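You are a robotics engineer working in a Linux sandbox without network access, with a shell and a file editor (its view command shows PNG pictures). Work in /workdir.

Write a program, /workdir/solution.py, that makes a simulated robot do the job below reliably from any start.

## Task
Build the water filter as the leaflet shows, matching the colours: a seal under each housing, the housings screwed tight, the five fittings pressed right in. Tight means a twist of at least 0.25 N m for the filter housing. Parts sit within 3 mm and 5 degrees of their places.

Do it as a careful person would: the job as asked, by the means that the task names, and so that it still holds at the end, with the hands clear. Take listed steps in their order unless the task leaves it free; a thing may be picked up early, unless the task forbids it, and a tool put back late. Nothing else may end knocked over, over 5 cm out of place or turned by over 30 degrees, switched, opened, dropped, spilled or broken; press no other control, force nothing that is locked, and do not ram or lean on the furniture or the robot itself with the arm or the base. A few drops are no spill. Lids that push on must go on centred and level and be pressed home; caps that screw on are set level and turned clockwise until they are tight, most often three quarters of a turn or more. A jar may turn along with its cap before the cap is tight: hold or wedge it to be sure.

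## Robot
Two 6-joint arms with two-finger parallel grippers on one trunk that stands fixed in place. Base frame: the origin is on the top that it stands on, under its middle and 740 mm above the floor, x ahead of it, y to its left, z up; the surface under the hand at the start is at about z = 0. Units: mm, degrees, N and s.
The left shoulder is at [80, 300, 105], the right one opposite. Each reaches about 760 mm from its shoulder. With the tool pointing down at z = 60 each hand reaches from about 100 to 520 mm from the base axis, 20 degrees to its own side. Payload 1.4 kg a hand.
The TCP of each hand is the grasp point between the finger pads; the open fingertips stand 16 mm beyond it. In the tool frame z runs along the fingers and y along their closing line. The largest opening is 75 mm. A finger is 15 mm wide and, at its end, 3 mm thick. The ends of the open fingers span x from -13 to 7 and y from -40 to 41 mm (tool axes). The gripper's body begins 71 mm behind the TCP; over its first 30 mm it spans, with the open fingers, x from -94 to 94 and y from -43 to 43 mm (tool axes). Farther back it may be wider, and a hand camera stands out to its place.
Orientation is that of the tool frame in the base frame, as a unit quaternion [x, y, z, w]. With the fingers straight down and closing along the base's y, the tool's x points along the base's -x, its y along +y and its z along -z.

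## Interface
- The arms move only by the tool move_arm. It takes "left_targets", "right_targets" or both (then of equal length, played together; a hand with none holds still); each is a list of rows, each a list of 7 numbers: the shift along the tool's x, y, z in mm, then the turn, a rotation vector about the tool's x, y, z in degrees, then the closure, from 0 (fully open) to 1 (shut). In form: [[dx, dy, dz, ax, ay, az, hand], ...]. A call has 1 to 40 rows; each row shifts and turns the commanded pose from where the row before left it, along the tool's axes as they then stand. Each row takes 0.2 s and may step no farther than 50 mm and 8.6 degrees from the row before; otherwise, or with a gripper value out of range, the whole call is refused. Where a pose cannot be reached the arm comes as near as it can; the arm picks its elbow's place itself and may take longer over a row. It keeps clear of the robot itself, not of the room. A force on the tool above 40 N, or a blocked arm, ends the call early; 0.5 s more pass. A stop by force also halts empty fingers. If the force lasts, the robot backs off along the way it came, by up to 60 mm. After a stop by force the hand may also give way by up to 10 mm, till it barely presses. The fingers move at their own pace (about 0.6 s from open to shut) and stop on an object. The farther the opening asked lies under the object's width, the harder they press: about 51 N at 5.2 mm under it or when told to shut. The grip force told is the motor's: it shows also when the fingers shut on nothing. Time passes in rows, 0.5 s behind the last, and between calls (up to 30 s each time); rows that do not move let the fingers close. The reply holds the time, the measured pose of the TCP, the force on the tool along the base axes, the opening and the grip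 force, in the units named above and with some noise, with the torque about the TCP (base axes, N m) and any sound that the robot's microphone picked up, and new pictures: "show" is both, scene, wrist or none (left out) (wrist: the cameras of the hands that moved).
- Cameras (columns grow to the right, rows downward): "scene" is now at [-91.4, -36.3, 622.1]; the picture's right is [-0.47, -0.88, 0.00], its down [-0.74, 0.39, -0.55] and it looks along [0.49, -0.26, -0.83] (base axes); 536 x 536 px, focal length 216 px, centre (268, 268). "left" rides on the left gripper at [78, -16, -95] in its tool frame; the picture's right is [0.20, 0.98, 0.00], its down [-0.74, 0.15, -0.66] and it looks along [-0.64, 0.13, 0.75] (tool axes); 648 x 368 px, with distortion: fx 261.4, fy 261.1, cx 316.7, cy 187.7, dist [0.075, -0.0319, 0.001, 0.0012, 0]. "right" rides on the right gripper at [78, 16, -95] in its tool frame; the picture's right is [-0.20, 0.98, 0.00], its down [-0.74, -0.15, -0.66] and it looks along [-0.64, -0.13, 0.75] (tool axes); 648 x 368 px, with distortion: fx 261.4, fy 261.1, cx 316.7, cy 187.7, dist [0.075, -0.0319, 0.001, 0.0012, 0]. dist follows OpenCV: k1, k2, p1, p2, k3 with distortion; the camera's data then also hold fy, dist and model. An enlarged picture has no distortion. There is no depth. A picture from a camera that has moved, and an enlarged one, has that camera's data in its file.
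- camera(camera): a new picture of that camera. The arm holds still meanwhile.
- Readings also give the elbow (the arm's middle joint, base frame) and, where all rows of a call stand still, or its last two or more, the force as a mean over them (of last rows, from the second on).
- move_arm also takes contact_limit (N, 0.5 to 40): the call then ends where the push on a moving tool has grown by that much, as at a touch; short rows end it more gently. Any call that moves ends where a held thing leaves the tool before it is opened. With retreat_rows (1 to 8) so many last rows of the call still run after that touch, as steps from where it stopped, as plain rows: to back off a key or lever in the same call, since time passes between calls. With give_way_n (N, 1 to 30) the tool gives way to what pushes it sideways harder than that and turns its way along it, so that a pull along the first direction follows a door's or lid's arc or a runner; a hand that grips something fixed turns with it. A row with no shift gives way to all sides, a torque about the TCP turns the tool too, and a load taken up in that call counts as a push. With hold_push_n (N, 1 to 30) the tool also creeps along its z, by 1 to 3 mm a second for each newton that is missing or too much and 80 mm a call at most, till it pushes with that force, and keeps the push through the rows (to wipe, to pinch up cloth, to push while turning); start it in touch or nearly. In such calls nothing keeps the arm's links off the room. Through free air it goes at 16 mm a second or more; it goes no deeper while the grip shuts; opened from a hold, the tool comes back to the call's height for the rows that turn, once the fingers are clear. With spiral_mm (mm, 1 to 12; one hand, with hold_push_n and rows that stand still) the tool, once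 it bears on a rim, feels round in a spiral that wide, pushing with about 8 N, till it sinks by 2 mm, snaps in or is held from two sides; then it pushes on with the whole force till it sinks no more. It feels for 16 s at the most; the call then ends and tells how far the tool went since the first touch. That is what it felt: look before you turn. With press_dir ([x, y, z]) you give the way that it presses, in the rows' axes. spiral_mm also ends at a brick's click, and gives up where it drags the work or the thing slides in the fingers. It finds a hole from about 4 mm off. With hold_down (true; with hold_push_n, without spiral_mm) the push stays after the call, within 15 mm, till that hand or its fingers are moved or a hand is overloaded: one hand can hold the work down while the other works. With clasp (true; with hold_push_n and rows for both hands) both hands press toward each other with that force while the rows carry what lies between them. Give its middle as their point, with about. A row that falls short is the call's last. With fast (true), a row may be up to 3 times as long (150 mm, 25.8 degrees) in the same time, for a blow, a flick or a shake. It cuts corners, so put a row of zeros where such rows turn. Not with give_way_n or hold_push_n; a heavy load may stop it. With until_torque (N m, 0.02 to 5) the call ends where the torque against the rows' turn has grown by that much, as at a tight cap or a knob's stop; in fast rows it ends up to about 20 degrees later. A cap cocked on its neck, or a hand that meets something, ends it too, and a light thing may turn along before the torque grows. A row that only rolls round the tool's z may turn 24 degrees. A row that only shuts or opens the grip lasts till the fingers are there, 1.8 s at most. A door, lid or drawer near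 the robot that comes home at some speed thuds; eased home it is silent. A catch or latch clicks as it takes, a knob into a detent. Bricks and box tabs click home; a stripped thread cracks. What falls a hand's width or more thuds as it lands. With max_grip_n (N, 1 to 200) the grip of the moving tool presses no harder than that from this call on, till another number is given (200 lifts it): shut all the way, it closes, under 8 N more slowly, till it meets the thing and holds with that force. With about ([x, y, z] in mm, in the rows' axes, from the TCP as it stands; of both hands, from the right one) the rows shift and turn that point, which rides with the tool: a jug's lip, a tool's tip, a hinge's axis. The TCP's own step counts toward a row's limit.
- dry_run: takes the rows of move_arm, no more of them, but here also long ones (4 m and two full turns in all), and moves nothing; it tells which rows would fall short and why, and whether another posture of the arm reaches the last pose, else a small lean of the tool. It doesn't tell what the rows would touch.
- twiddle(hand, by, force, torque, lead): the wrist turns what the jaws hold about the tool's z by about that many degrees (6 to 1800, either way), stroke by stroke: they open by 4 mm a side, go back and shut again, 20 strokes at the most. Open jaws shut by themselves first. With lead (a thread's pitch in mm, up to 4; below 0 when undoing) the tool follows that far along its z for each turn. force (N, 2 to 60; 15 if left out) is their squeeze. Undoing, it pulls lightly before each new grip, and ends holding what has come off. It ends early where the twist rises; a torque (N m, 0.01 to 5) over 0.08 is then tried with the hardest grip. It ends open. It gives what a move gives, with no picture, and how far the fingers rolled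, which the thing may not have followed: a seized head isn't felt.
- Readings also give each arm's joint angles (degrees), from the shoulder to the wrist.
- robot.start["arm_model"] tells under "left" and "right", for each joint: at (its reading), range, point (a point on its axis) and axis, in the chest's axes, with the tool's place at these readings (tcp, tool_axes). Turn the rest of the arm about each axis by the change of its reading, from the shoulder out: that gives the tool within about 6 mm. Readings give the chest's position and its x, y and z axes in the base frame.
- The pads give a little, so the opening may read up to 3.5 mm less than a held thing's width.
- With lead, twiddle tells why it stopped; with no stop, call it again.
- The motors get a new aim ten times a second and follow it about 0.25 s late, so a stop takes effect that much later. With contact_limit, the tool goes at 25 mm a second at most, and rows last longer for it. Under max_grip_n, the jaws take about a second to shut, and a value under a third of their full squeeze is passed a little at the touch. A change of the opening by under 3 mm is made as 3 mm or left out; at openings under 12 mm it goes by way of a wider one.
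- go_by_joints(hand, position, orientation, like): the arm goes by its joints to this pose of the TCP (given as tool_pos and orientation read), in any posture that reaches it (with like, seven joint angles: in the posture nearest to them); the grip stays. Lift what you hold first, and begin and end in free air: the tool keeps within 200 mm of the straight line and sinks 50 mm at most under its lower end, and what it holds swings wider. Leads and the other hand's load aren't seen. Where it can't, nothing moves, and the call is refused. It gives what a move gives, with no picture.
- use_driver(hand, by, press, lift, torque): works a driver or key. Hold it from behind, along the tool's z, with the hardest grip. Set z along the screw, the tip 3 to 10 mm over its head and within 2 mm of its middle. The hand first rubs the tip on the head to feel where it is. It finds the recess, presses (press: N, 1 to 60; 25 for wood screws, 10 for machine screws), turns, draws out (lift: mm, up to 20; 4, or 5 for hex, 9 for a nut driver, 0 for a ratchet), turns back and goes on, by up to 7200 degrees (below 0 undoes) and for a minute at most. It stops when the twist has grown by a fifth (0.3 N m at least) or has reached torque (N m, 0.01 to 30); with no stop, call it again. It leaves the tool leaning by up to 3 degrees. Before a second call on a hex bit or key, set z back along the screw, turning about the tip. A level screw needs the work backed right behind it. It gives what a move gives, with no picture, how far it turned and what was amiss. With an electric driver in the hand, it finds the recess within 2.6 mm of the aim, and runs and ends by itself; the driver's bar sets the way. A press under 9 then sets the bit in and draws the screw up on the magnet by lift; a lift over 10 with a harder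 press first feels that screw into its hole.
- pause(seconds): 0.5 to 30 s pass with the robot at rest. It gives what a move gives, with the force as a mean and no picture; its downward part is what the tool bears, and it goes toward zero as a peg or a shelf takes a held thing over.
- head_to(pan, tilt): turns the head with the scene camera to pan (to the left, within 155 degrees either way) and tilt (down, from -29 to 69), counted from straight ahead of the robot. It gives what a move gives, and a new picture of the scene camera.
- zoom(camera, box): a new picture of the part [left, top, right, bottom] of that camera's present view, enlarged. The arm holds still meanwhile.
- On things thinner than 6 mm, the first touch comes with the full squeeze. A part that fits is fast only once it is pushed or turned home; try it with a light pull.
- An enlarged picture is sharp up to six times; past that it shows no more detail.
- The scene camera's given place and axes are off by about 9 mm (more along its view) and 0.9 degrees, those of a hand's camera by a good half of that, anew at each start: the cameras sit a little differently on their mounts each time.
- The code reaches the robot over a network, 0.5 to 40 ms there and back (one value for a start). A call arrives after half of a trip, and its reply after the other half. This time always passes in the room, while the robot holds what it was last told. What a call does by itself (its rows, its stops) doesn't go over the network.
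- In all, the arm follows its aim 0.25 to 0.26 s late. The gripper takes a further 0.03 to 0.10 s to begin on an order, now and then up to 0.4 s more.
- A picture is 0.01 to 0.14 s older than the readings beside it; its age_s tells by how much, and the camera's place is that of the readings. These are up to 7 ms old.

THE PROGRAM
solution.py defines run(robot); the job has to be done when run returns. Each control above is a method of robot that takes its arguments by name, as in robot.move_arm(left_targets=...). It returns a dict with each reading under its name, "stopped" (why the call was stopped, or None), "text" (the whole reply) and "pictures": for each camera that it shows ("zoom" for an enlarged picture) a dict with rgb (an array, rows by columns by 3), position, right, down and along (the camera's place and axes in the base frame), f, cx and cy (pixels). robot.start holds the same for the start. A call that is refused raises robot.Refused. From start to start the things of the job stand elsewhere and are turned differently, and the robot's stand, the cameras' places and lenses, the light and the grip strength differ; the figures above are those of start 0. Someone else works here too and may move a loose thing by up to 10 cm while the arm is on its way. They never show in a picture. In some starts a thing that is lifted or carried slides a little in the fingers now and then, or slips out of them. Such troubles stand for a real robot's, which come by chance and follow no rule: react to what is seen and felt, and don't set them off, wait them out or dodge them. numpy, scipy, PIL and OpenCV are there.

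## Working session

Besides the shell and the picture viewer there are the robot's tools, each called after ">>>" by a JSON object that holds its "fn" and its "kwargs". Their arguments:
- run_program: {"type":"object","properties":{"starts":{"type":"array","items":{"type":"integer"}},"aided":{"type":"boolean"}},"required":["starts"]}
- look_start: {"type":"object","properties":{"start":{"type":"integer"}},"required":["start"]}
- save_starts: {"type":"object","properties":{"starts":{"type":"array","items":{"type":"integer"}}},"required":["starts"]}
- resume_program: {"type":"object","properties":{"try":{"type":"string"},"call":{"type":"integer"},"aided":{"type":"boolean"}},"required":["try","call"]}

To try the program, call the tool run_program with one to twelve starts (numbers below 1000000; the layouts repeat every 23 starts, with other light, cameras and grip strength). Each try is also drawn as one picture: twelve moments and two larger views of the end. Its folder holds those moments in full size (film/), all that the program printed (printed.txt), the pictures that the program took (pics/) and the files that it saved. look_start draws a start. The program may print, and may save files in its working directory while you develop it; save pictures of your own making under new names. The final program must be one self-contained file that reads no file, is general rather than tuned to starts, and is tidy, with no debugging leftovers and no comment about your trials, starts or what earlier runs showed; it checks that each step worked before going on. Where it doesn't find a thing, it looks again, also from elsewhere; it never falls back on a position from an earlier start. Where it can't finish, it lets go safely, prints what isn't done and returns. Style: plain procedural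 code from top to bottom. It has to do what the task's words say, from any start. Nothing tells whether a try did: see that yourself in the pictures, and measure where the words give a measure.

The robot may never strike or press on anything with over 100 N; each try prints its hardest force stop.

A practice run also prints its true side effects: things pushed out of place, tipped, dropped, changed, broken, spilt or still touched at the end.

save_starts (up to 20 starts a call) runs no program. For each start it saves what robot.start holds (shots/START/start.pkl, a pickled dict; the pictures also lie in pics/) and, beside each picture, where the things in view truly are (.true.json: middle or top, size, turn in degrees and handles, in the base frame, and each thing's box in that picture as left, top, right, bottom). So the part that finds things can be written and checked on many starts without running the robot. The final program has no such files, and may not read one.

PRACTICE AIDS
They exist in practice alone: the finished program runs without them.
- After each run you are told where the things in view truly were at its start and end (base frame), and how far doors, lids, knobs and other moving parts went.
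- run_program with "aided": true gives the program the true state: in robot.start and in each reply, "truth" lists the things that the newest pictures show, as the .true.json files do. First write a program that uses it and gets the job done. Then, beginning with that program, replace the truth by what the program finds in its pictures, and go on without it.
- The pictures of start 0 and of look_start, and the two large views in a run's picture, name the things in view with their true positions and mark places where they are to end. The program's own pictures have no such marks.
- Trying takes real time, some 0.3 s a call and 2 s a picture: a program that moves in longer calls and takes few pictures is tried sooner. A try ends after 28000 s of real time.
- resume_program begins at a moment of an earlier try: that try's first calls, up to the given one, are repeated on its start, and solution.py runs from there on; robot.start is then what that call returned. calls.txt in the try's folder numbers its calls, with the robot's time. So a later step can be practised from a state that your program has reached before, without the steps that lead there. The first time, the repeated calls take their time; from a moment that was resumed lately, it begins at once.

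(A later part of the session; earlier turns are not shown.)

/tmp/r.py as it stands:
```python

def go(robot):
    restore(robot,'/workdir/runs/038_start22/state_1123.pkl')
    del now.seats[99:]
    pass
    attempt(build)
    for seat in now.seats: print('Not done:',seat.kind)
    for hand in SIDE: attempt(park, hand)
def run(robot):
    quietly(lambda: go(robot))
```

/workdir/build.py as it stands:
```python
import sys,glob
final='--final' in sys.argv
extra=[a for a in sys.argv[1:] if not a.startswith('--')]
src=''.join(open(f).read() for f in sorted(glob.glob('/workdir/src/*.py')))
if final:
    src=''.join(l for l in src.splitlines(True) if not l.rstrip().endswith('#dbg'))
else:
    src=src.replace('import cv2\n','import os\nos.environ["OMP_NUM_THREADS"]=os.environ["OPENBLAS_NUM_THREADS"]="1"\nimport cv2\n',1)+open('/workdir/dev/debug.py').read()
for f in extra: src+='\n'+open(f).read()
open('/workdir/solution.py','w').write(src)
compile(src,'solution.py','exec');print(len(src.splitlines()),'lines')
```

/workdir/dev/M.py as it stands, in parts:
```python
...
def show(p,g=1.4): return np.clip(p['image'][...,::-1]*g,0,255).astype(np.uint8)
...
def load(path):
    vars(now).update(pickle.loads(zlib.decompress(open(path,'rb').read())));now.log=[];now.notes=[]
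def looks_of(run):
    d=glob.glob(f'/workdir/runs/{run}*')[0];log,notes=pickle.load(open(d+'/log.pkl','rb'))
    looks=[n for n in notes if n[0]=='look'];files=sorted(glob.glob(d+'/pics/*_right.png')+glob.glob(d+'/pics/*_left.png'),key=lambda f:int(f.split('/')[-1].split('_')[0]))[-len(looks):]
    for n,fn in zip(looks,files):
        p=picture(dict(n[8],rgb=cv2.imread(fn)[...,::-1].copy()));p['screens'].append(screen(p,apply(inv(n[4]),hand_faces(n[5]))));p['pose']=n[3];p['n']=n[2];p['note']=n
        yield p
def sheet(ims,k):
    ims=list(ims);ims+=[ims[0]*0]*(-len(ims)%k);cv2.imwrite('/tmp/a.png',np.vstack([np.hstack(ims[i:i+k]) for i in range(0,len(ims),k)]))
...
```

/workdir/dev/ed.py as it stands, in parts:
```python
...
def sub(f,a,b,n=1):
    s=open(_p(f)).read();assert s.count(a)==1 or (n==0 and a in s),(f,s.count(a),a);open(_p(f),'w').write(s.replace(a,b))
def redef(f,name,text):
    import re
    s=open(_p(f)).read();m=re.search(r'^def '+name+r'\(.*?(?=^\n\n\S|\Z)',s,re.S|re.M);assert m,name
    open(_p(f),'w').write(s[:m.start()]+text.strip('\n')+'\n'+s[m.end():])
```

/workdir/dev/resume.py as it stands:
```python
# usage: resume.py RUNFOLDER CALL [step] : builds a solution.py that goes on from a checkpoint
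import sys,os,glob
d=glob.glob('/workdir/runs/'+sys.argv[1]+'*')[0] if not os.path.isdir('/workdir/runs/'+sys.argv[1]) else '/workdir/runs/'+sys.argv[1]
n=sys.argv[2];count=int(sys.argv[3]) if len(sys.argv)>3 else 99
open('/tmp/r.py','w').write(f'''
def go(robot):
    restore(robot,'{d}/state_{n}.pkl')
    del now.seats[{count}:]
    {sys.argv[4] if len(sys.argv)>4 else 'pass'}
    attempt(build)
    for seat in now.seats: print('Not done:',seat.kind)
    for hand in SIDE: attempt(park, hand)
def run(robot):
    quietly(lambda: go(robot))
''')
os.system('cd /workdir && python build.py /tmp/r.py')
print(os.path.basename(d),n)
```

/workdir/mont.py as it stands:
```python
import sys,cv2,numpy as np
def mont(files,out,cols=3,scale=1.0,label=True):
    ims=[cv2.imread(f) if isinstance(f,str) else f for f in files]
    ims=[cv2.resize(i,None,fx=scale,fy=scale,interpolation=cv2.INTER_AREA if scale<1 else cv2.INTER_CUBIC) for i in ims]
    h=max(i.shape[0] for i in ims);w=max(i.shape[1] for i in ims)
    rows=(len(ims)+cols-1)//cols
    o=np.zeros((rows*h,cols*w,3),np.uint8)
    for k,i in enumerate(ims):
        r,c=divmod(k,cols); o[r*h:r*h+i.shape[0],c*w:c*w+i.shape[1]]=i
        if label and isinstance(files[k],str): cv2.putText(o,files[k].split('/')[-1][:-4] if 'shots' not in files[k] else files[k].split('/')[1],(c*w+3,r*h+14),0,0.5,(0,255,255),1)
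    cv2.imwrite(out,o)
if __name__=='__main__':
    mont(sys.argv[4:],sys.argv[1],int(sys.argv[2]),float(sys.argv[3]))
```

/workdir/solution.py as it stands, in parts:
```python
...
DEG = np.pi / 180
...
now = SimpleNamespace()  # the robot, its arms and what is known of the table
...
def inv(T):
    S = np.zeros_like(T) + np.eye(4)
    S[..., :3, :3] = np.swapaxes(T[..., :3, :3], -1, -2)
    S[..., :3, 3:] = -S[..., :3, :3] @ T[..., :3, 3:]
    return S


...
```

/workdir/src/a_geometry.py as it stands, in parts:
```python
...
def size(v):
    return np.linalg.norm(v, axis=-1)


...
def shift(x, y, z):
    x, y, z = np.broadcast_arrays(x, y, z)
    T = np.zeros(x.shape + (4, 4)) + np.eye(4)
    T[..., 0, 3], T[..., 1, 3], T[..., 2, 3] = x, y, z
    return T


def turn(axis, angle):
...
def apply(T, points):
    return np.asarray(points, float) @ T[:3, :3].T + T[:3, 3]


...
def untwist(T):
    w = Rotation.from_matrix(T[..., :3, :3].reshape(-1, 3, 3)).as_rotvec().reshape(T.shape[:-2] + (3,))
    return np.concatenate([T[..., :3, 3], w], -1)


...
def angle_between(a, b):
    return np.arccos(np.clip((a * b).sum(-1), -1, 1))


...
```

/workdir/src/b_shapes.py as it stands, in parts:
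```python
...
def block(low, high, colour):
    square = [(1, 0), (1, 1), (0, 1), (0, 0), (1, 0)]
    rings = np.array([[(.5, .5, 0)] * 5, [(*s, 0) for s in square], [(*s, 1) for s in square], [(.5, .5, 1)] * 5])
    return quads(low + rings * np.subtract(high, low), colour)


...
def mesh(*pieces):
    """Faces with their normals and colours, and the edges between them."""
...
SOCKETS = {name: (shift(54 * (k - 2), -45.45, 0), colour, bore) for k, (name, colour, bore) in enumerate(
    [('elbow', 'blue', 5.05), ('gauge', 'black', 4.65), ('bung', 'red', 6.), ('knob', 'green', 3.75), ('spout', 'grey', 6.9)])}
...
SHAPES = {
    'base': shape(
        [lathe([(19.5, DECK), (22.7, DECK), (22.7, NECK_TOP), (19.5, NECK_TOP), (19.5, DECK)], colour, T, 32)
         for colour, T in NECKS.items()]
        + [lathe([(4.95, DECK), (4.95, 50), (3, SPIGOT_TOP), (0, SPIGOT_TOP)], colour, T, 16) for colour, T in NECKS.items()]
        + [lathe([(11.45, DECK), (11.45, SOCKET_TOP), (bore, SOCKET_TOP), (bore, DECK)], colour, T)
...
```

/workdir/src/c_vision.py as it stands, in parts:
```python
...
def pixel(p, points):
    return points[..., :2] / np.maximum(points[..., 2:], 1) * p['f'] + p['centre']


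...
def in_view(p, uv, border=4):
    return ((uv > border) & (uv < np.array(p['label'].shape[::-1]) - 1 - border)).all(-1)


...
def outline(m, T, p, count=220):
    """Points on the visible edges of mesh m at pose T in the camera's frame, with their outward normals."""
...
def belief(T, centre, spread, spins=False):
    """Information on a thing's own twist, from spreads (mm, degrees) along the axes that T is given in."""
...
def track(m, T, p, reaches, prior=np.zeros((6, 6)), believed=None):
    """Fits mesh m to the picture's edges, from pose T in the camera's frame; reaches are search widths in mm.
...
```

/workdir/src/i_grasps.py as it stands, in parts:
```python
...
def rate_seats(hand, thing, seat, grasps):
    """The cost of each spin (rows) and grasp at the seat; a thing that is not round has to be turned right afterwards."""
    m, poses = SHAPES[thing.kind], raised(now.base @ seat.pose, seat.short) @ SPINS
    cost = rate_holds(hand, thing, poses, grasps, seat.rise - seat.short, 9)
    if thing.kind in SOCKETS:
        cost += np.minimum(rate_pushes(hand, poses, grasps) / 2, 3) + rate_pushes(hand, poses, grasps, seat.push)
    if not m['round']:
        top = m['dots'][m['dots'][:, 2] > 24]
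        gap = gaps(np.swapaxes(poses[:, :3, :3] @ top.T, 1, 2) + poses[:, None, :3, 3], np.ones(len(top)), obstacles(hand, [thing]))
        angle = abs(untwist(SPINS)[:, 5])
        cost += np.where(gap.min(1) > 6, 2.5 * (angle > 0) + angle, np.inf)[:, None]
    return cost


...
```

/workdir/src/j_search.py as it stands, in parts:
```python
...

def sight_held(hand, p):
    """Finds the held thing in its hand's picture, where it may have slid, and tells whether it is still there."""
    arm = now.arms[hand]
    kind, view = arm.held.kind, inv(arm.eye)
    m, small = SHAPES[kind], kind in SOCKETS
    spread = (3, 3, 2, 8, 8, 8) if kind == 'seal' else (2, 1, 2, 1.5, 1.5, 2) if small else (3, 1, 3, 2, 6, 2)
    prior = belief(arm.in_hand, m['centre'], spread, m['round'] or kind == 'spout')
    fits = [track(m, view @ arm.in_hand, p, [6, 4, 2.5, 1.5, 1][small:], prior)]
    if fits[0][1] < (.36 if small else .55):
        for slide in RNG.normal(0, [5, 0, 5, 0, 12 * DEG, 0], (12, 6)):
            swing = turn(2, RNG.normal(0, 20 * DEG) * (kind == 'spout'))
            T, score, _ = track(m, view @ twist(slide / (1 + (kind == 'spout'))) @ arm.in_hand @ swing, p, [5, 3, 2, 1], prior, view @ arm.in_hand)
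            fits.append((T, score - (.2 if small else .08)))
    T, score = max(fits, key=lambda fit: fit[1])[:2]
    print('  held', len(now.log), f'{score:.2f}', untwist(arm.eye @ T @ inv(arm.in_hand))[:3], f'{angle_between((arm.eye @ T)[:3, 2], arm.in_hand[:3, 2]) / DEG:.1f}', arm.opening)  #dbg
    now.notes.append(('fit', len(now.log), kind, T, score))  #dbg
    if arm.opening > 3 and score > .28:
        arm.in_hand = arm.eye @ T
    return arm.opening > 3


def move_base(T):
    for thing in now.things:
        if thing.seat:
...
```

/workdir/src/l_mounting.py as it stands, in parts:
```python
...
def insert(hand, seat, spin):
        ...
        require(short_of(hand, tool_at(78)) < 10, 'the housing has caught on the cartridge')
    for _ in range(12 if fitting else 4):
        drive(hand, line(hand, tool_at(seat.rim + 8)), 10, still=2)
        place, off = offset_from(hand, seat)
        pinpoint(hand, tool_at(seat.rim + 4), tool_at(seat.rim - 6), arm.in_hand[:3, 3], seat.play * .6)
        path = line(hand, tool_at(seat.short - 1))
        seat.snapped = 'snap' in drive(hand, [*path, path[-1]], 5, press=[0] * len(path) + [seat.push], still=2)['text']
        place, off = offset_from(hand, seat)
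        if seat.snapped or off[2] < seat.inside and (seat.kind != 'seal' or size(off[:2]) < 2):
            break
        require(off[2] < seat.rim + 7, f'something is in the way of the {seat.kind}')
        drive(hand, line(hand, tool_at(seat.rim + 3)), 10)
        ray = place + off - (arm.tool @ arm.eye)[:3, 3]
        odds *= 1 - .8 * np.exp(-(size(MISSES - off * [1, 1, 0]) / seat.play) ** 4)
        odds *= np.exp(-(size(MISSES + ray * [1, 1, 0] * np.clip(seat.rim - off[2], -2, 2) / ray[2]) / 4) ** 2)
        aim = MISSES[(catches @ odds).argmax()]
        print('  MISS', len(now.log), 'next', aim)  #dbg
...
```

```bash
cd /workdir; cp -r src /tmp/src_old7; cat > /tmp/e.py <<'E'
exec(open('/workdir/dev/ed.py').read())
redef('j','sight_held','''def sight_held(hand, p):
    """Finds the held thing in its hand's picture, where it may have slid, and tells whether it is still there."""
    arm = now.arms[hand]
    kind, view, down = arm.held.kind, inv(arm.eye), -arm.tool[2, :3] * [1, 0, 1]
    m, small = SHAPES[kind], kind in SOCKETS and kind != 'spout'
    spread = (3, 3, 2, 8, 8, 8) if kind == 'seal' else (2, 1, 2, 1.5, 1.5, 2) if small else (3, 1, 3, 2, 6, 2)

    def fit(guess, handicap):
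        prior = belief(guess, inv(guess)[:3, 3], spread, m['round'] or kind == 'spout')
        T, score, _ = track(m, view @ guess, p, [6, 4, 2.5, 1.5, 1][small:], prior)
        return score - handicap, T

    fits = [fit(arm.in_hand, 0)]
    if fits[0][0] < (.36 if small else .55):
        fits += [fit(shift(*slide * down) @ turn(1, tilt * DEG) @ arm.in_hand @ turn(2, swing * DEG), .2 if small else .08)
                 for slide in (-7, 0, 7, 14, 21) for tilt in (-12, 0, 12) for swing in ((-15, 0, 15) if kind == 'spout' else (0,))]
    score, T = max(fits, key=lambda found: found[0])
    print('  held', len(now.log), f'{score:.2f}', untwist(arm.eye @ T @ inv(arm.in_hand))[:3], f'{angle_between((arm.eye @ T)[:3, 2], arm.in_hand[:3, 2]) / DEG:.1f}', arm.opening)  #dbg
    now.notes.append(('fit', len(now.log), kind, T, score))  #dbg
    if arm.opening > 3 and score > .28:
        arm.in_hand = arm.eye @ T
    return arm.opening > 3
''')
sub('i','''    if not m['round']:
        top =''','''    if thing.kind == 'spout':  # its pose in the hand does not show when its neck points at the camera
        cost += [max(0, 3 - abs((grasp.tool @ now.arms[hand].eye)[0, 3]) / 12) ** 2 for grasp in grasps]
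    if not m['round']:
        top =''')
sub('l','''        if seat.snapped or off[2] < seat.inside and (seat.kind != 'seal' or size(off[:2]) < 2):''','''        if seat.snapped or off[2] < seat.inside and size(off[:2]) < (2 if seat.kind == 'seal' else 5):''')
E
python /tmp/e.py; cat dev/ed.py; python dev/resume.py 038_start22 1123
```

```text
import glob as _g
def _p(f): return _g.glob('/workdir/src/'+f+'*')[0]
def sub(f,a,b,n=1):
    s=open(_p(f)).read();assert s.count(a)==1 or (n==0 and a in s),(f,s.count(a),a);open(_p(f),'w').write(s.replace(a,b))
def redef(f,name,text):
    import re
    s=open(_p(f)).read();m=re.search(r'^def '+name+r'\(.*?(?=^\n\n\S|\Z)',s,re.S|re.M);assert m,name
    open(_p(f),'w').write(s[:m.start()]+text.strip('\n')+'\n'+s[m.end():])
2138 lines
038_start22 1123
```

>>> {"fn": "resume_program", "kwargs": {"try": "038_start22", "call": 1123}}

```text
start 22: the program ran to its end; ended at 3021 s after 252 calls; force stops 0; side effects: none; picture: runs/042_start22/film.png
truly, at the start (base frame, mm): filter base middle [293.0, -115.0, 27.0], turned -90.0 degrees; seal ring middle [426.0, -28.0, 19.0], turned 90.0 degrees; sediment cartridge middle [138.0, -73.0, 48.0], turned 131.0 degrees; seal ring middle [426.0, -115.0, 19.0], turned 90.0 degrees; carbon cartridge middle [512.0, 23.0, 48.0], turned 30.0 degrees; seal ring middle [426.0, -202.0, 19.0], turned 90.0 degrees; resin cartridge middle [273.0, 86.0, 48.0], turned -132.0 degrees; filter housing middle [144.0, 61.0, 28.0], turned -22.0 degrees; filter housing middle [362.0, 106.0, 28.0], turned 146.0 degrees; filter housing middle [475.0, 154.0, 28.0], turned 40.0 degrees; inlet elbow middle [499.0, -261.0, 8.0], turned -90.0 degrees; pressure gauge middle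 [609.0, -357.0, 19.0], turned -109.0 degrees; drain bung middle [494.0, -111.0, 11.0], turned -88.0 degrees; tap knob middle [413.0, -408.0, 15.0], turned -66.0 degrees; swan spout middle [258.0, -360.0, 75.0], turned -90.0 degrees; pilot nozzle middle [398.0, 300.0, 38.0], turned 90.0 degrees
truly, at the end (base frame, mm): filter base middle [293.0, -114.0, 27.0], turned -90.0 degrees; sediment cartridge middle [322.0, -27.0, 78.0], turned 91.0 degrees; seal ring middle [322.0, -201.0, 32.0], turned 23.0 degrees; carbon cartridge middle [322.0, -114.0, 78.0], turned 24.0 degrees; seal ring middle [322.0, -27.0, 32.0], turned 36.0 degrees; resin cartridge middle [323.0, -201.0, 78.0], turned -48.0 degrees; filter housing middle [323.0, -114.0, 88.0], turned 176.0 degrees; filter housing middle [322.0, -27.0, 88.0], turned 54.0 degrees; filter housing middle [323.0, -201.0, 88.0], turned -79.0 degrees; inlet elbow middle [239.0, -6.0, 54.0], turned -90.0 degrees; pressure gauge middle [247.0, -60.0, 52.0], turned -126.0 degrees; drain bung middle [247.0, -114.0, 49.0], turned -156.0 degrees; tap knob middle [247.0, -168.0, 52.0], turned -76.0 degrees; swan spout middle [219.0, -222.0, 101.0], turned -89.0 degrees
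the fingers missed the knob
the base is not to be seen
the knob has to be brought in anew
the base is not to be seen
the knob has to be brought in anew
the left arm was stopped in row 7 (left hand): the arm was blocked
 calls 1375 cpu 66
```

```bash
cd /workdir; cut -c1-170 runs/042_start22/trace.txt | grep -v "^  held" | head -150
```

```text
PLAN 1124 spout 8.6 right [ 277.  -363.1   34.8]   [ 0.3  0.  -1. ] [-14.5   0.   57.1] [-26.3   0.   -9.5]
  seen 1128 spout 0.60 0.60 [ 274.7 -365.6   35.2] [-2.4 -2.5  0.4] [-0.  0.  1.]
  at 1130 [-0.7 -0.8 -0.1] [ 2.4 -0.5  0.3]
  grip 1131 8.3 9.4 [-0.9 -0.7  0. ] [4.2 0.5 1.1]
SEAT 1133 spout 8.1 285
== 1133 held spout cpu 8 t 2487
  off 1135 base 0.54 [-2.8  0.9  1.2] [ 3.4  5.3 19.5] [ 0.1 -6. ] [-0.7  0.7 -0.1]
  off 1137 base 0.55 [-3.3  1.6  1.5] [-1.3  2.4 19.8] [ 0.8 -2. ] [ 0.5 -1.4 -2.6]
  off 1143 base 0.61 [-2.3 -0.3 -0.6] [-1.1  1.3 11.9] [-0.2  0.3] [ 0.2 -2.  19.1]
  MISS 1144 next [ 0.2 -0.2  0. ]
  off 1146 base 0.59 [-3.   1.5  1. ] [ 1.3 -3.7 23.4] [-0.8  0.7] [-0.5 -1.8 -2.6]
  off 1149 base 0.60 [-2.2 -0.3 -1. ] [ 0.5 -0.4 12.1] [-2.1  2.8] [ 0.8 -0.9 21.3]
  MISS 1150 next [-0.8 -0.8  0. ]
  off 1152 base 0.61 [-3.5  1.2  0.9] [ 0.2 -5.7 19.7] [0.1 1.6] [-1.8  0.9 -2. ]
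  off 1157 base 0.53 [-2.6  0.5 -0.7] [-1.5  0.2 12.2] [-0.4 -0.1] [ 0.1 -2.2 17.8]
  MISS 1158 next [-0.5 -1.   0. ]
  off 1160 base 0.57 [-3.2  1.6  1.2] [ 0.4 -0.3 21.7] [ 0. -1.] [ 0.8  0.6 -1.6]
  off 1166 base 0.56 [-2.3  0.1 -0.6] [ 0.  -5.9 13.5] [-1.7  4.7] [ 0.  -4.1 20.5]
  MISS 1167 next [-0.2 -1.   0. ]
  off 1169 base 0.54 [-3.5  1.2  1.3] [-0.9  1.8 20. ] [ 0.2 -1.6] [-0.1  0.7 -2.2]
  off 1175 base 0.56 [-2.8  0.4 -0.7] [-0.9 -1.3 12. ] [-0.3 -0.2] [-0.3 -3.9 19.7]
  MISS 1176 next [0.2 0.2 0. ]
  off 1178 base 0.50 [-3.3  1.8  1.3] [ 1.7 -4.3 22.2] [-0.4  1.5] [ 0.6  0.  -2.2]
  off 1182 base 0.51 [-1.7 -1.3 -0.2] [0.1 2.2 2.5] [-0.4  0.1] [ 0.7 -0.4 12.5]
  push 1183 16 False [ 2.   0.5 -0.7] [-1.7  2.7 13.9]
  push 1184 20 False [ 1.  -0.   0.2] [ 0.4  0.6 19.6]
  push 1185 25 True [-0.2  0.3  3.7] [ 0.6 -0.3 20.2]
  measured 1189 0.60 base 0.38 [  0.2  -0.1   0.3  -0.   -0.8 -73.2]
== 1189 mounted spout cpu 13 t 2595
  measured 1190 0.55 base 0.22 [  0.6   0.5   1.6   2.   -0.4 -73. ]
  measured 1192 0.68 base 0.70 [  0.4   0.    0.    0.7  -0.8 -72.9]
STROKE 1192 7.4 right [ 0.5  0.  -0.9] [-14.5  -0.   33.1] [ 0.  36.7]
  measured 1202 0.69 base 0.47 [  0.3  -0.2  -4.1  -0.   -1.1 -37.8]
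STROKE 1202 4.2 right [ 0.3  0.  -0.9] [-9.9  0.  35.3] [ 0. 38.]
  measured 1211 0.30 base 0.49 [  0.4   0.    0.1   0.   -0.9 -25.6]
  measured 1214 0.30 base 0.61 [-0.1  0.1 -1.1  0.2  0.3 -9.9]
  measured 1216 0.37 base 0.50 [  0.1   0.   -1.    0.   -0.6 -28.1]
  measured 1218 0.47 base 0.60 [  0.4  -0.3   0.   -0.4  -1.1 -27.9]
STROKE 1218 3.6 right [ 0.5  0.  -0.9] [-14.5  -0.   33.1] [ 0.  28.1]
  measured 1228 0.71 base 0.50 [  0.4  -0.5   0.8  -1.4  -1.4 -10.1]
STROKE 1228 3.0 right [ 0.3  0.  -0.9] [-9.9  0.  35.3] [ 0.  10.2]
  measured 1237 0.51 base 0.36 [ 0.8 -0.4  4.  -0.8 -2.2 -2.6]
STROKE 1237 3.0 right [ 0.3  0.  -0.9] [-9.9  0.  35.3] [0.  2.6]
  measured 1246 0.65 base 0.34 [ 0.6  0.1  1.5  0.1 -1.6  1. ]
  measured 1249 0.60 base 0.66 [ 0.3 -0.3 -0.5 -0.8 -0.9  1.2]
== 1249 done spout cpu 23 t 2754
PLAN 1250 knob 20.2 right [ 395.8 -395.9   15. ] relay odd [-0.7  0.4  0.6] [ 22.9 -11.9   1.9] [  0   0 -40]
  seen 1254 knob 0.89 0.86 [ 400.2 -411.2   14.4] [  4.4 -15.2  -0.6] [-0.4  0.9  0. ]
PLAN 1255 knob 13.5 right [ 400.2 -411.2   14.4] relay odd [ 0.7 -0.4 -0.6] [-11.8  10.3  34.6] [  0   0 -40]
  seen 1259 knob 0.96 0.89 [ 400.  -412.9   14. ] [-0.2 -1.7 -0.4] [-0.4  0.9  0. ]
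  at 1262 [ 0.3  0.4 -1.5] [0.6 1.2 0.9]
  grip 1263 0.0 28.82511669271287 [-0.7  1.5 -1.4] [-0.6  0.2  1.2]
Setback: the fingers missed the knob
   at 1265 ['complete', 'mount', 'bring', 'fetch', 'pick']
PLAN 1267 knob 16.0 right [ 400.  -412.9   14. ] relay odd [ 0.6 -0.4 -0.6] [-11.1  11.   34.7] [  0   0 -40]
  seen 1270 knob 0.73 0.95 [ 399.8 -431.7   11. ] [ -0.2 -18.8  -3. ] [-0.8 -0.3  0.5]
PLAN 1271 knob 21.2 right [ 399.8 -431.7   11. ] relay odd [ 0.9 -0.  -0.5] [-11.1   0.6  29. ] [  0   0 -40]
  seen 1275 knob 0.71 0.92 [ 398.9 -433.8   12. ] [-0.9 -2.1  1. ] [-0.8 -0.3  0.5]
PLAN 1276 knob 23.6 right [ 398.9 -433.8   12. ] relay odd [ 0.8 -0.  -0.5] [-10.2  -0.5  30. ] [  0   0 -40]
  seen 1278 knob 0.69 0.91 [ 398.5 -433.9   12.6] [-0.4 -0.2  0.6] [-0.8 -0.2  0.5]
  at 1281 [-0.1 -0.4  0.6] [-0.2 -0.4  1.5]
  grip 1282 27.4 23.674472699535702 [-0.3 -1.1  0.5] [0.2 0.5 1.7]
  LAY 1284 7.0 [289.4 158.4   2.5] [-0.8 -0.4  0.5]
  seen 1290 knob 0.65 0.86 [279.9 145.8  12.7] [ 5.2 -5.4  0.7] [-0.6 -0.6  0.5]
PLAN 1291 knob 5.0 right [279.9 145.8  12.7]   [ 0.3  0.  -0.9] [-9.6  0.  37.3] [  0   0 -33]
  seen 1295 knob 0.96 0.98 [279.6 143.1  14.1] [-0.3 -2.7  1.4] [-0.7 -0.5  0.5]
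  at 1298 [-1.   0.6 -0.3] [-1.5 -3.   1.2]
  grip 1299 28.8 28 [-2.3  1.9 -0.1] [-1.2 -2.3  0.3]
SEAT 1301 knob 1.3 255
== 1301 held knob cpu 53 t 2868
Setback: the base is not to be seen
   at 1303 ['insert', 'offset_from']
Setback: the knob has to be brought in anew
   at 1305 ['complete', 'mount', 'bring']
SEAT 1307 knob 1.4 255
== 1307 held knob cpu 55 t 2879
Setback: the base is not to be seen
   at 1309 ['insert', 'offset_from']
Setback: the knob has to be brought in anew
   at 1311 ['complete', 'mount', 'bring']
  LAY 1313 7.5 [146.8 173.4   2.5] [ 0.2 -0.8  0.5]
  seen 1319 knob 0.67 0.96 [146.5 157.8  13.9] [-3.6  0.6  2. ] [ 0.2 -0.8  0.5]
PLAN 1320 knob 6.1 left [146.5 157.8  13.9]   [-0.7  0.  -0.7] [19.8  0.  26.8] [  0   0 -38]
  seen 1324 knob 0.56 0.86 [144.6 159.1  13.4] [-1.9  1.3 -0.5] [ 0.1 -0.9  0.5]
  at 1327 [-1.1 -1.1 -0.6] [0.3 0.  1.9]
  grip 1328 29.0 28 [-1.1 -1.2 -0.4] [ 0.9 -0.1  2.7]
SEAT 1330 knob 6.4 15
== 1330 held knob cpu 59 t 2925
  off 1332 base 0.60 [-0.5  0.1  0.4] [-0.1  0.7 25.8] [ 0.2 -0.8] [-0.9  3.7 -0.4]
  off 1334 base 0.56 [-0.7 -0.3  1.2] [ 0.  -2.1 24.7] [0.2 0.6] [ 1.4 -2.3  0.8]
  off 1340 base 0.56 [-2.1  1.6 -2.8] [ 2.7 -5.6 15.2] [-0.3  1.9] [-2.7  5.4 13.9]
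  MISS 1341 next [0.  0.2 0. ]
  off 1343 base 0.57 [-0.1 -0.2  1.1] [-2.1  2.8 15.9] [ 0.2 -0.8] [ 0.  -0.1 -1.4]
  off 1348 base 0.43 [-1.2  0.2 -2.1] [-1.2  2.2  5.6] [ 0.8 -0.4] [-2.2  2.7 12.7]
  push 1349 16 False [ 2.5 -2.2 -3.8] [-0.1  5.4 19.9]
STOP 1350  [ 0.8 -2.6  2.1] [-68.5  29.6  18.2  25.3  -2.9   5.3] [-0.3  8.2  6.8 15.8  1.4 -0.6]
Setback: the left arm was stopped in row 7 (left hand): the arm was blocked
   at 1350 ['insert', 'push_home', 'drive', 'send']
  measured 1354 0.58 base 0.50 [ 0.   0.1  4.1  0.1 -0.1 19. ]
== 1354 mounted knob cpu 63 t 2972
PRESS 1354 6.0 right [-0.  0. -1.] [ 0.  0. 31.]
  push 1365 16 False [-2.2  0.6 -1.7] [-0.7  0.9 19.8]
  push 1366 20 False [-2.1  1.4  0.5] [-1.6  1.5 22.9]
  push 1367 25 False [-2.2  2.9  0.8] [-1.   1.5 24.3]
  push 1368 30 True [-2.5  2.2  5.8] [-0.2 -0.6 23.2]
  measured 1372 0.53 base 0.35 [-0.  -0.   5.2  0.8  0.2 13.6]
  measured 1374 0.59 base 0.45 [ 0.   0.   1.2  0.1  0.3 13.8]
== 1374 done knob cpu 66 t 3014
```

```bash
cd /workdir; grep "^  held" runs/042_start22/trace.txt | head -14; python dev/fits.py 042 1133 1137 1146 1149
```

```text
  held 1133 0.61 [-2.2 -0.  -3.2] 3.1 8.3
  held 1135 0.73 [1.4 0.3 5.1] 6.3 8.3
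  held 1137 0.70 [ 1.1 -0.3  1.6] 2.2 8.3
  held 1143 0.73 [ 0.7 -0.   0.2] 0.2 8.3
  held 1146 0.72 [-0.3  0.1 -0.4] 0.7 8.3
  held 1149 0.72 [-0.   0.3 -0.1] 3.6 8.3
  held 1152 0.73 [-0.5 -0.2 -0.7] 1.1 8.3
  held 1157 0.72 [ 0.5 -0.   0.3] 0.8 8.3
  held 1160 0.71 [0.3 0.1 0.5] 0.6 8.3
  held 1166 0.74 [-0.8  0.1 -2. ] 4.9 8.3
  held 1169 0.71 [ 1.  -0.2  1.6] 1.6 8.3
  held 1175 0.73 [-0.2  0.2 -0.2] 0.5 8.3
  held 1178 0.73 [-0.5 -0.  -1.5] 1.6 8.3
  held 1182 0.71 [ 0.5 -0.   1.2] 0.6 8.3
```

View /tmp/a.png

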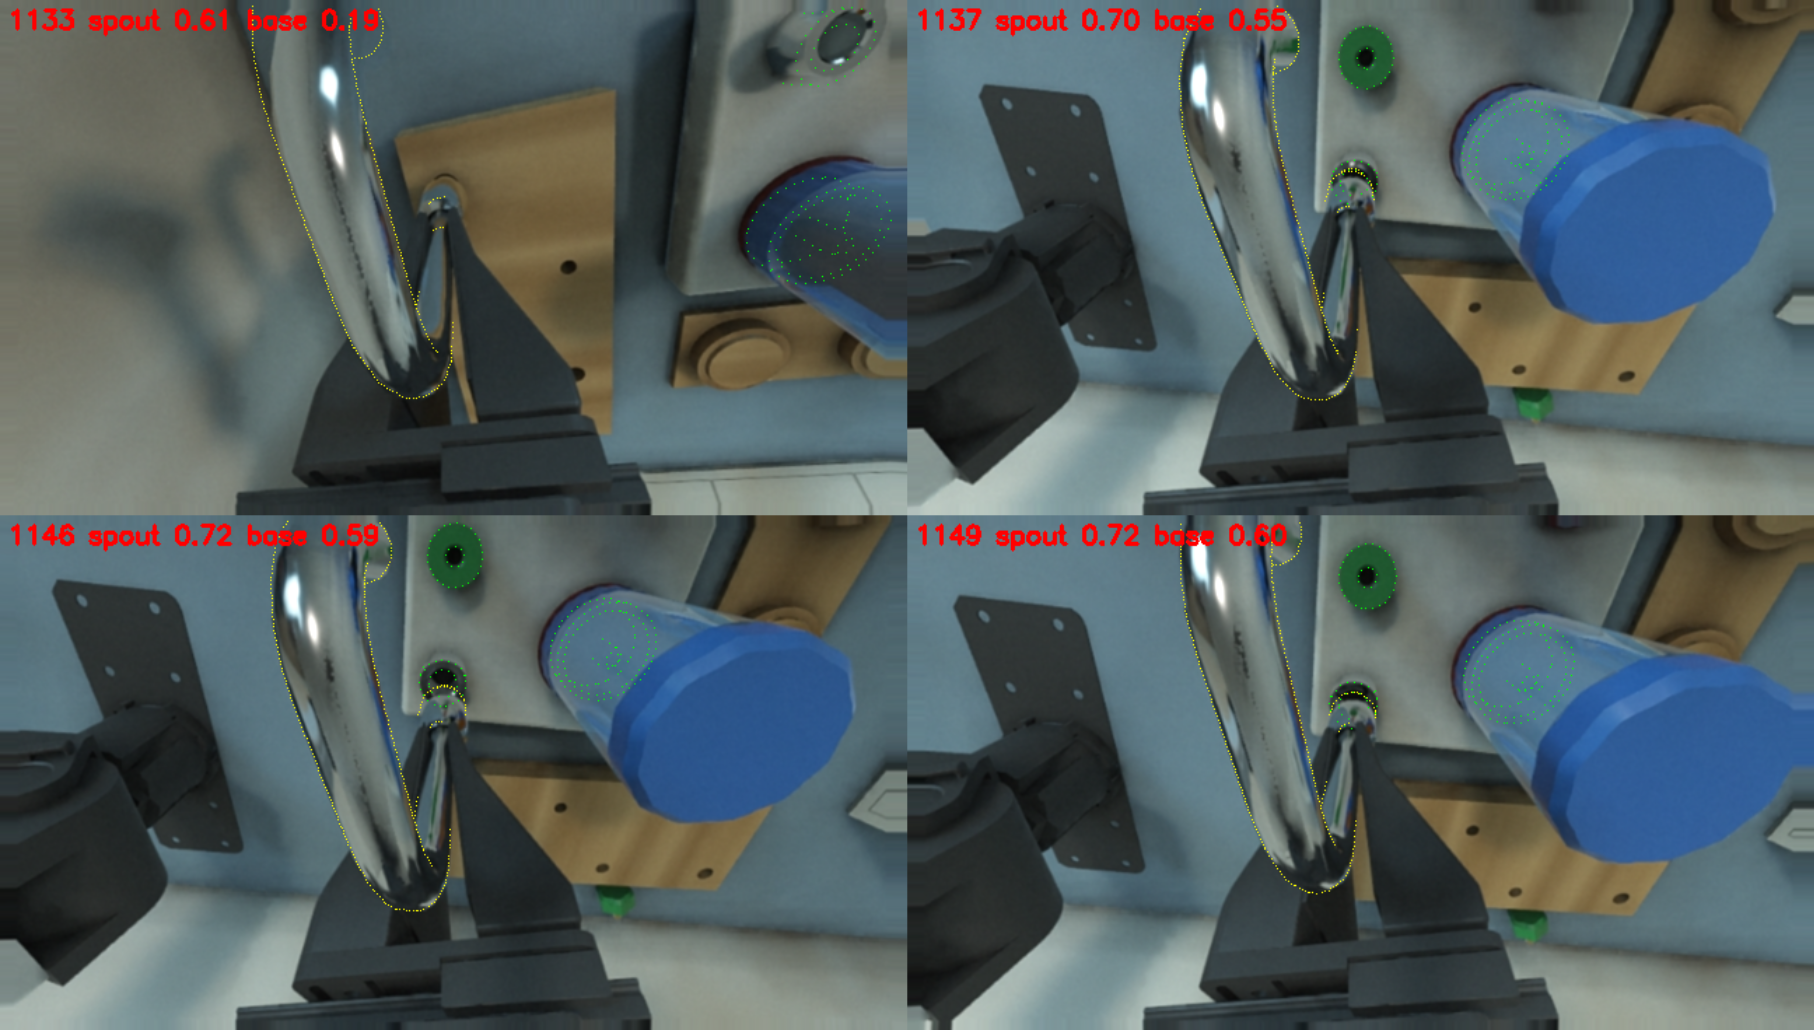

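```bash
cd /workdir; python dev/fits.py 042 1303 1309 1211 1259
```

```text
(no output)
```

View /tmp/a.png

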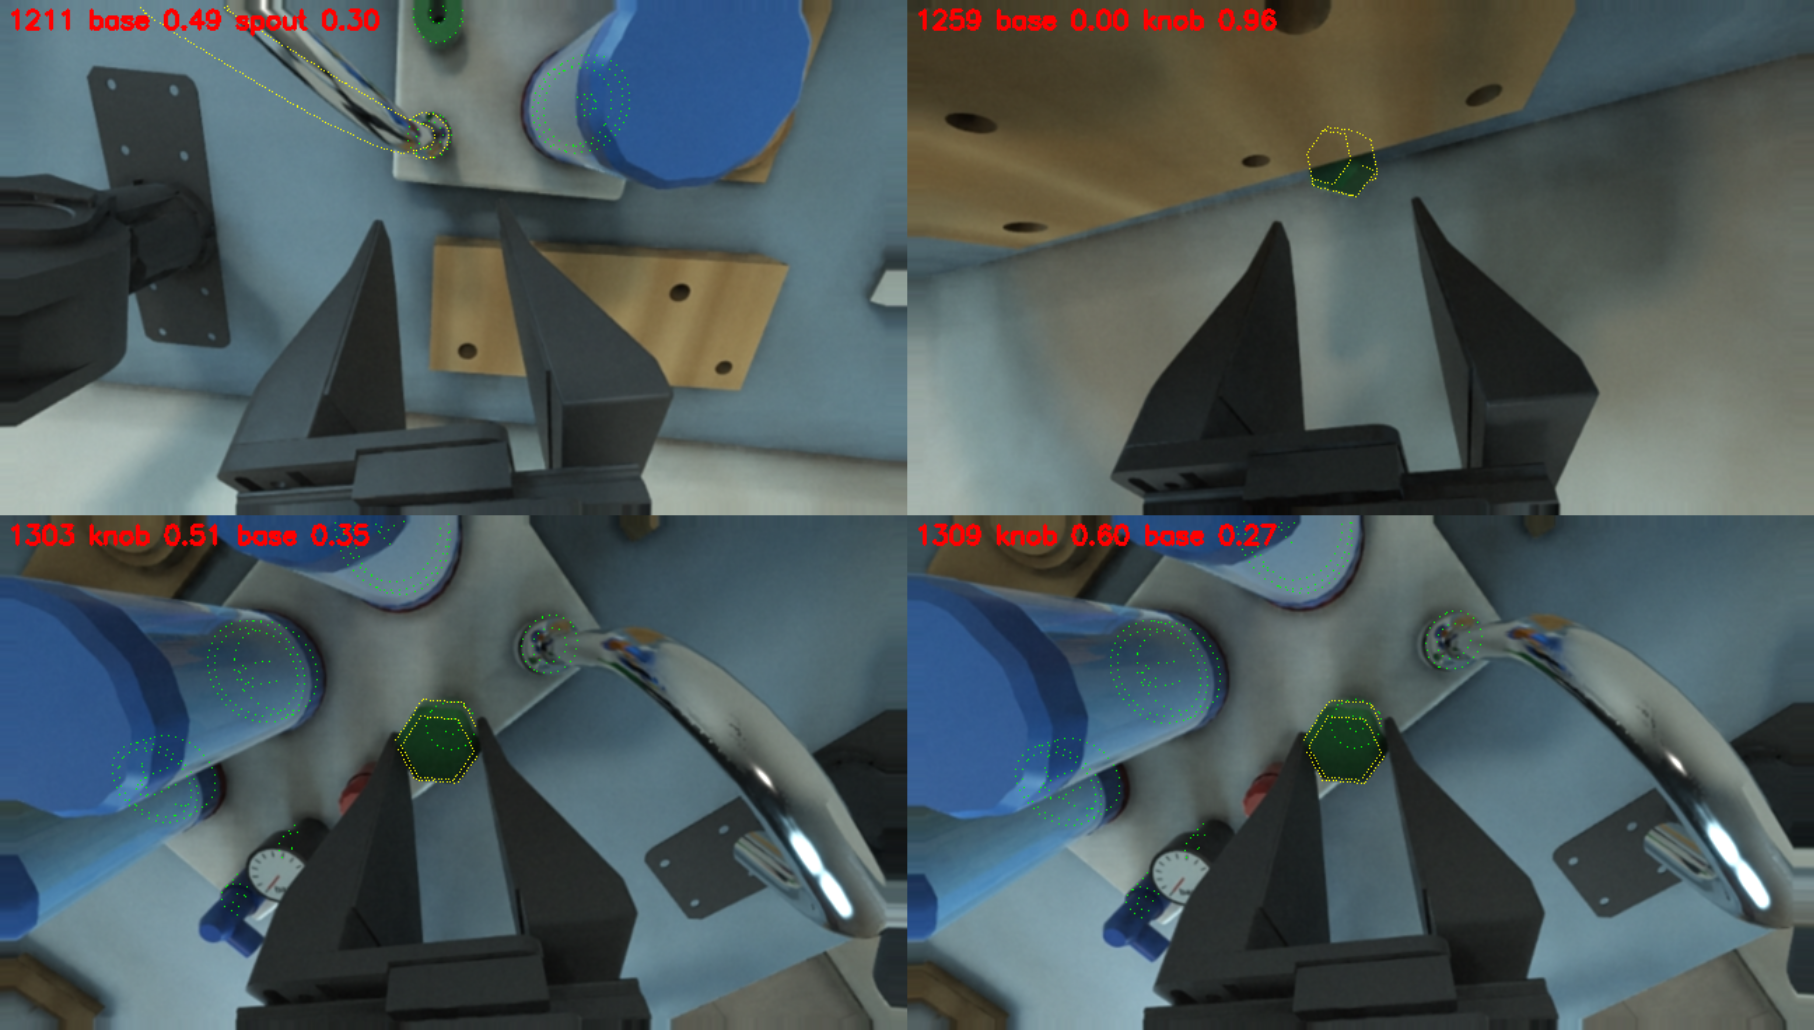

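```bash
cd /workdir; cat > /tmp/t.py <<'E'
exec(open('/workdir/dev/M.py').read())
ims=[]
deck=mesh(block((-135,-68,0),(135,68,30),'grey'))
for run in ('029_start18','029_start7','036_start13','036_start0'):
    d='runs/'+run;log,notes=pickle.load(open(d+'/log.pkl','rb'))
    fits={n[1]:n for n in notes if n[0]=='fit' and n[2]=='base'}
    k=0
    for p in looks_of(run):
        f=fits.get(p['n'])
        if f and f[4]>.8 and size(f[3][:3,3])<230:
            T=f[3]
            # crop round the corners of the deck
            for c in ((135,-68,30),(-135,-68,30),(135,68,30),(-135,68,30)):
                at=apply(T,c);uv=pixel(p,at)
                if at[2]>30 and in_view(p,uv,45) and size(at)<230 and k<4:
                    z=5;A=np.array([[z,0,200-z*uv[0]],[0,z,200-z*uv[1]]]);im=cv2.warpAffine(show(p),A,(400,400),flags=cv2.INTER_CUBIC)
                    for u in pixel(p,apply(T,outline(deck,T,p,400)['points'])): cv2.circle(im,tuple(np.round(A@np.r_[u,1]).astype(int).tolist()),1,(0,255,255),-1)
                    ims.append(im);k+=1;break
        if k>=4:break
sheet(ims,4)
E
python /tmp/t.py
```

```text
Traceback (most recent call last):
  File "/tmp/t.py", line 20, in <module>
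    sheet(ims,4)
    ~~~~~^^^^^^^
  File "<string>", line 36, in sheet
IndexError: list index out of range
```

View /tmp/a.png

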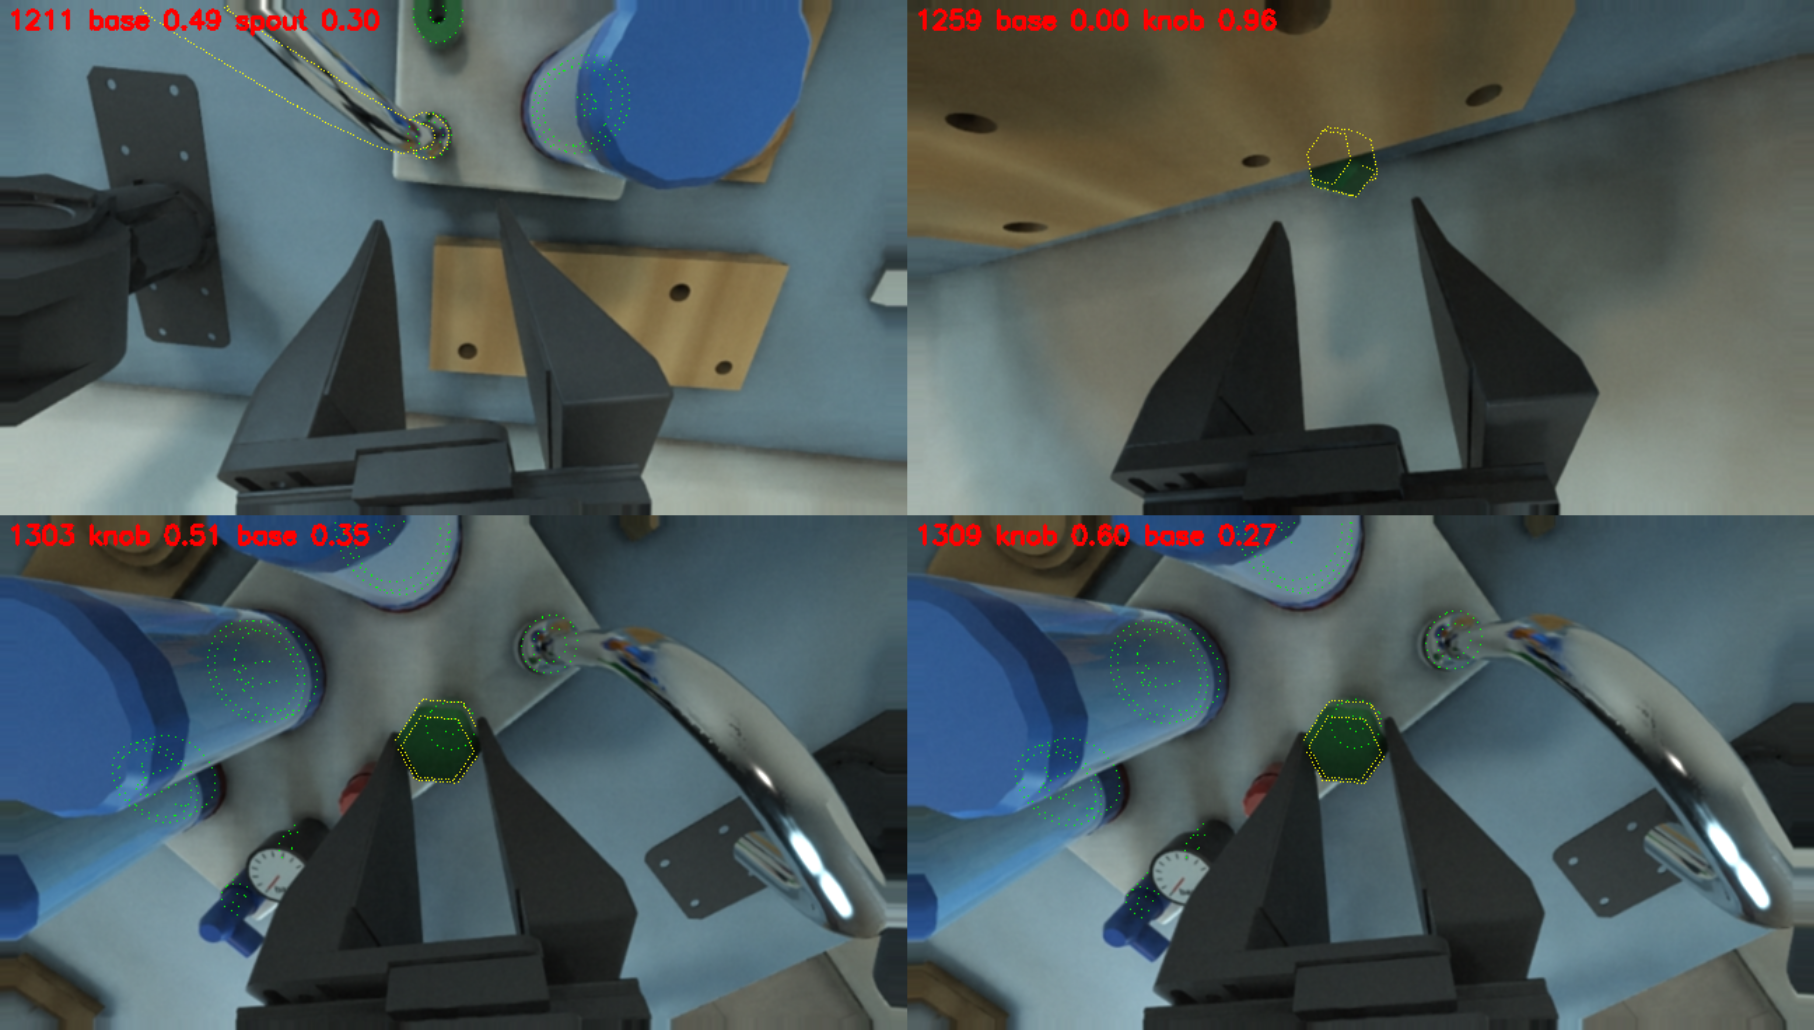

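```bash
cd /workdir; du -sh runs; df -h /workdir | tail -1; for d in runs/029* runs/036*; do echo $d $(ls $d/pics | wc -l); done; sed -i 's/f\[4\]>.8 and size(f\[3\]\[:3,3\])<230/f[4]>.68/; s/size(at)<230/size(at)<260/' /tmp/t.py; python /tmp/t.py
```

```text
1.5G	runs
/dev/vda        252G  4.0G   78G   5% /
runs/029_start14 298
runs/029_start15 930
runs/029_start18 324
runs/029_start22 616
runs/029_start7 170
runs/029_start9 204
runs/036_start0 204
runs/036_start13 528
runs/036_start17 26
```

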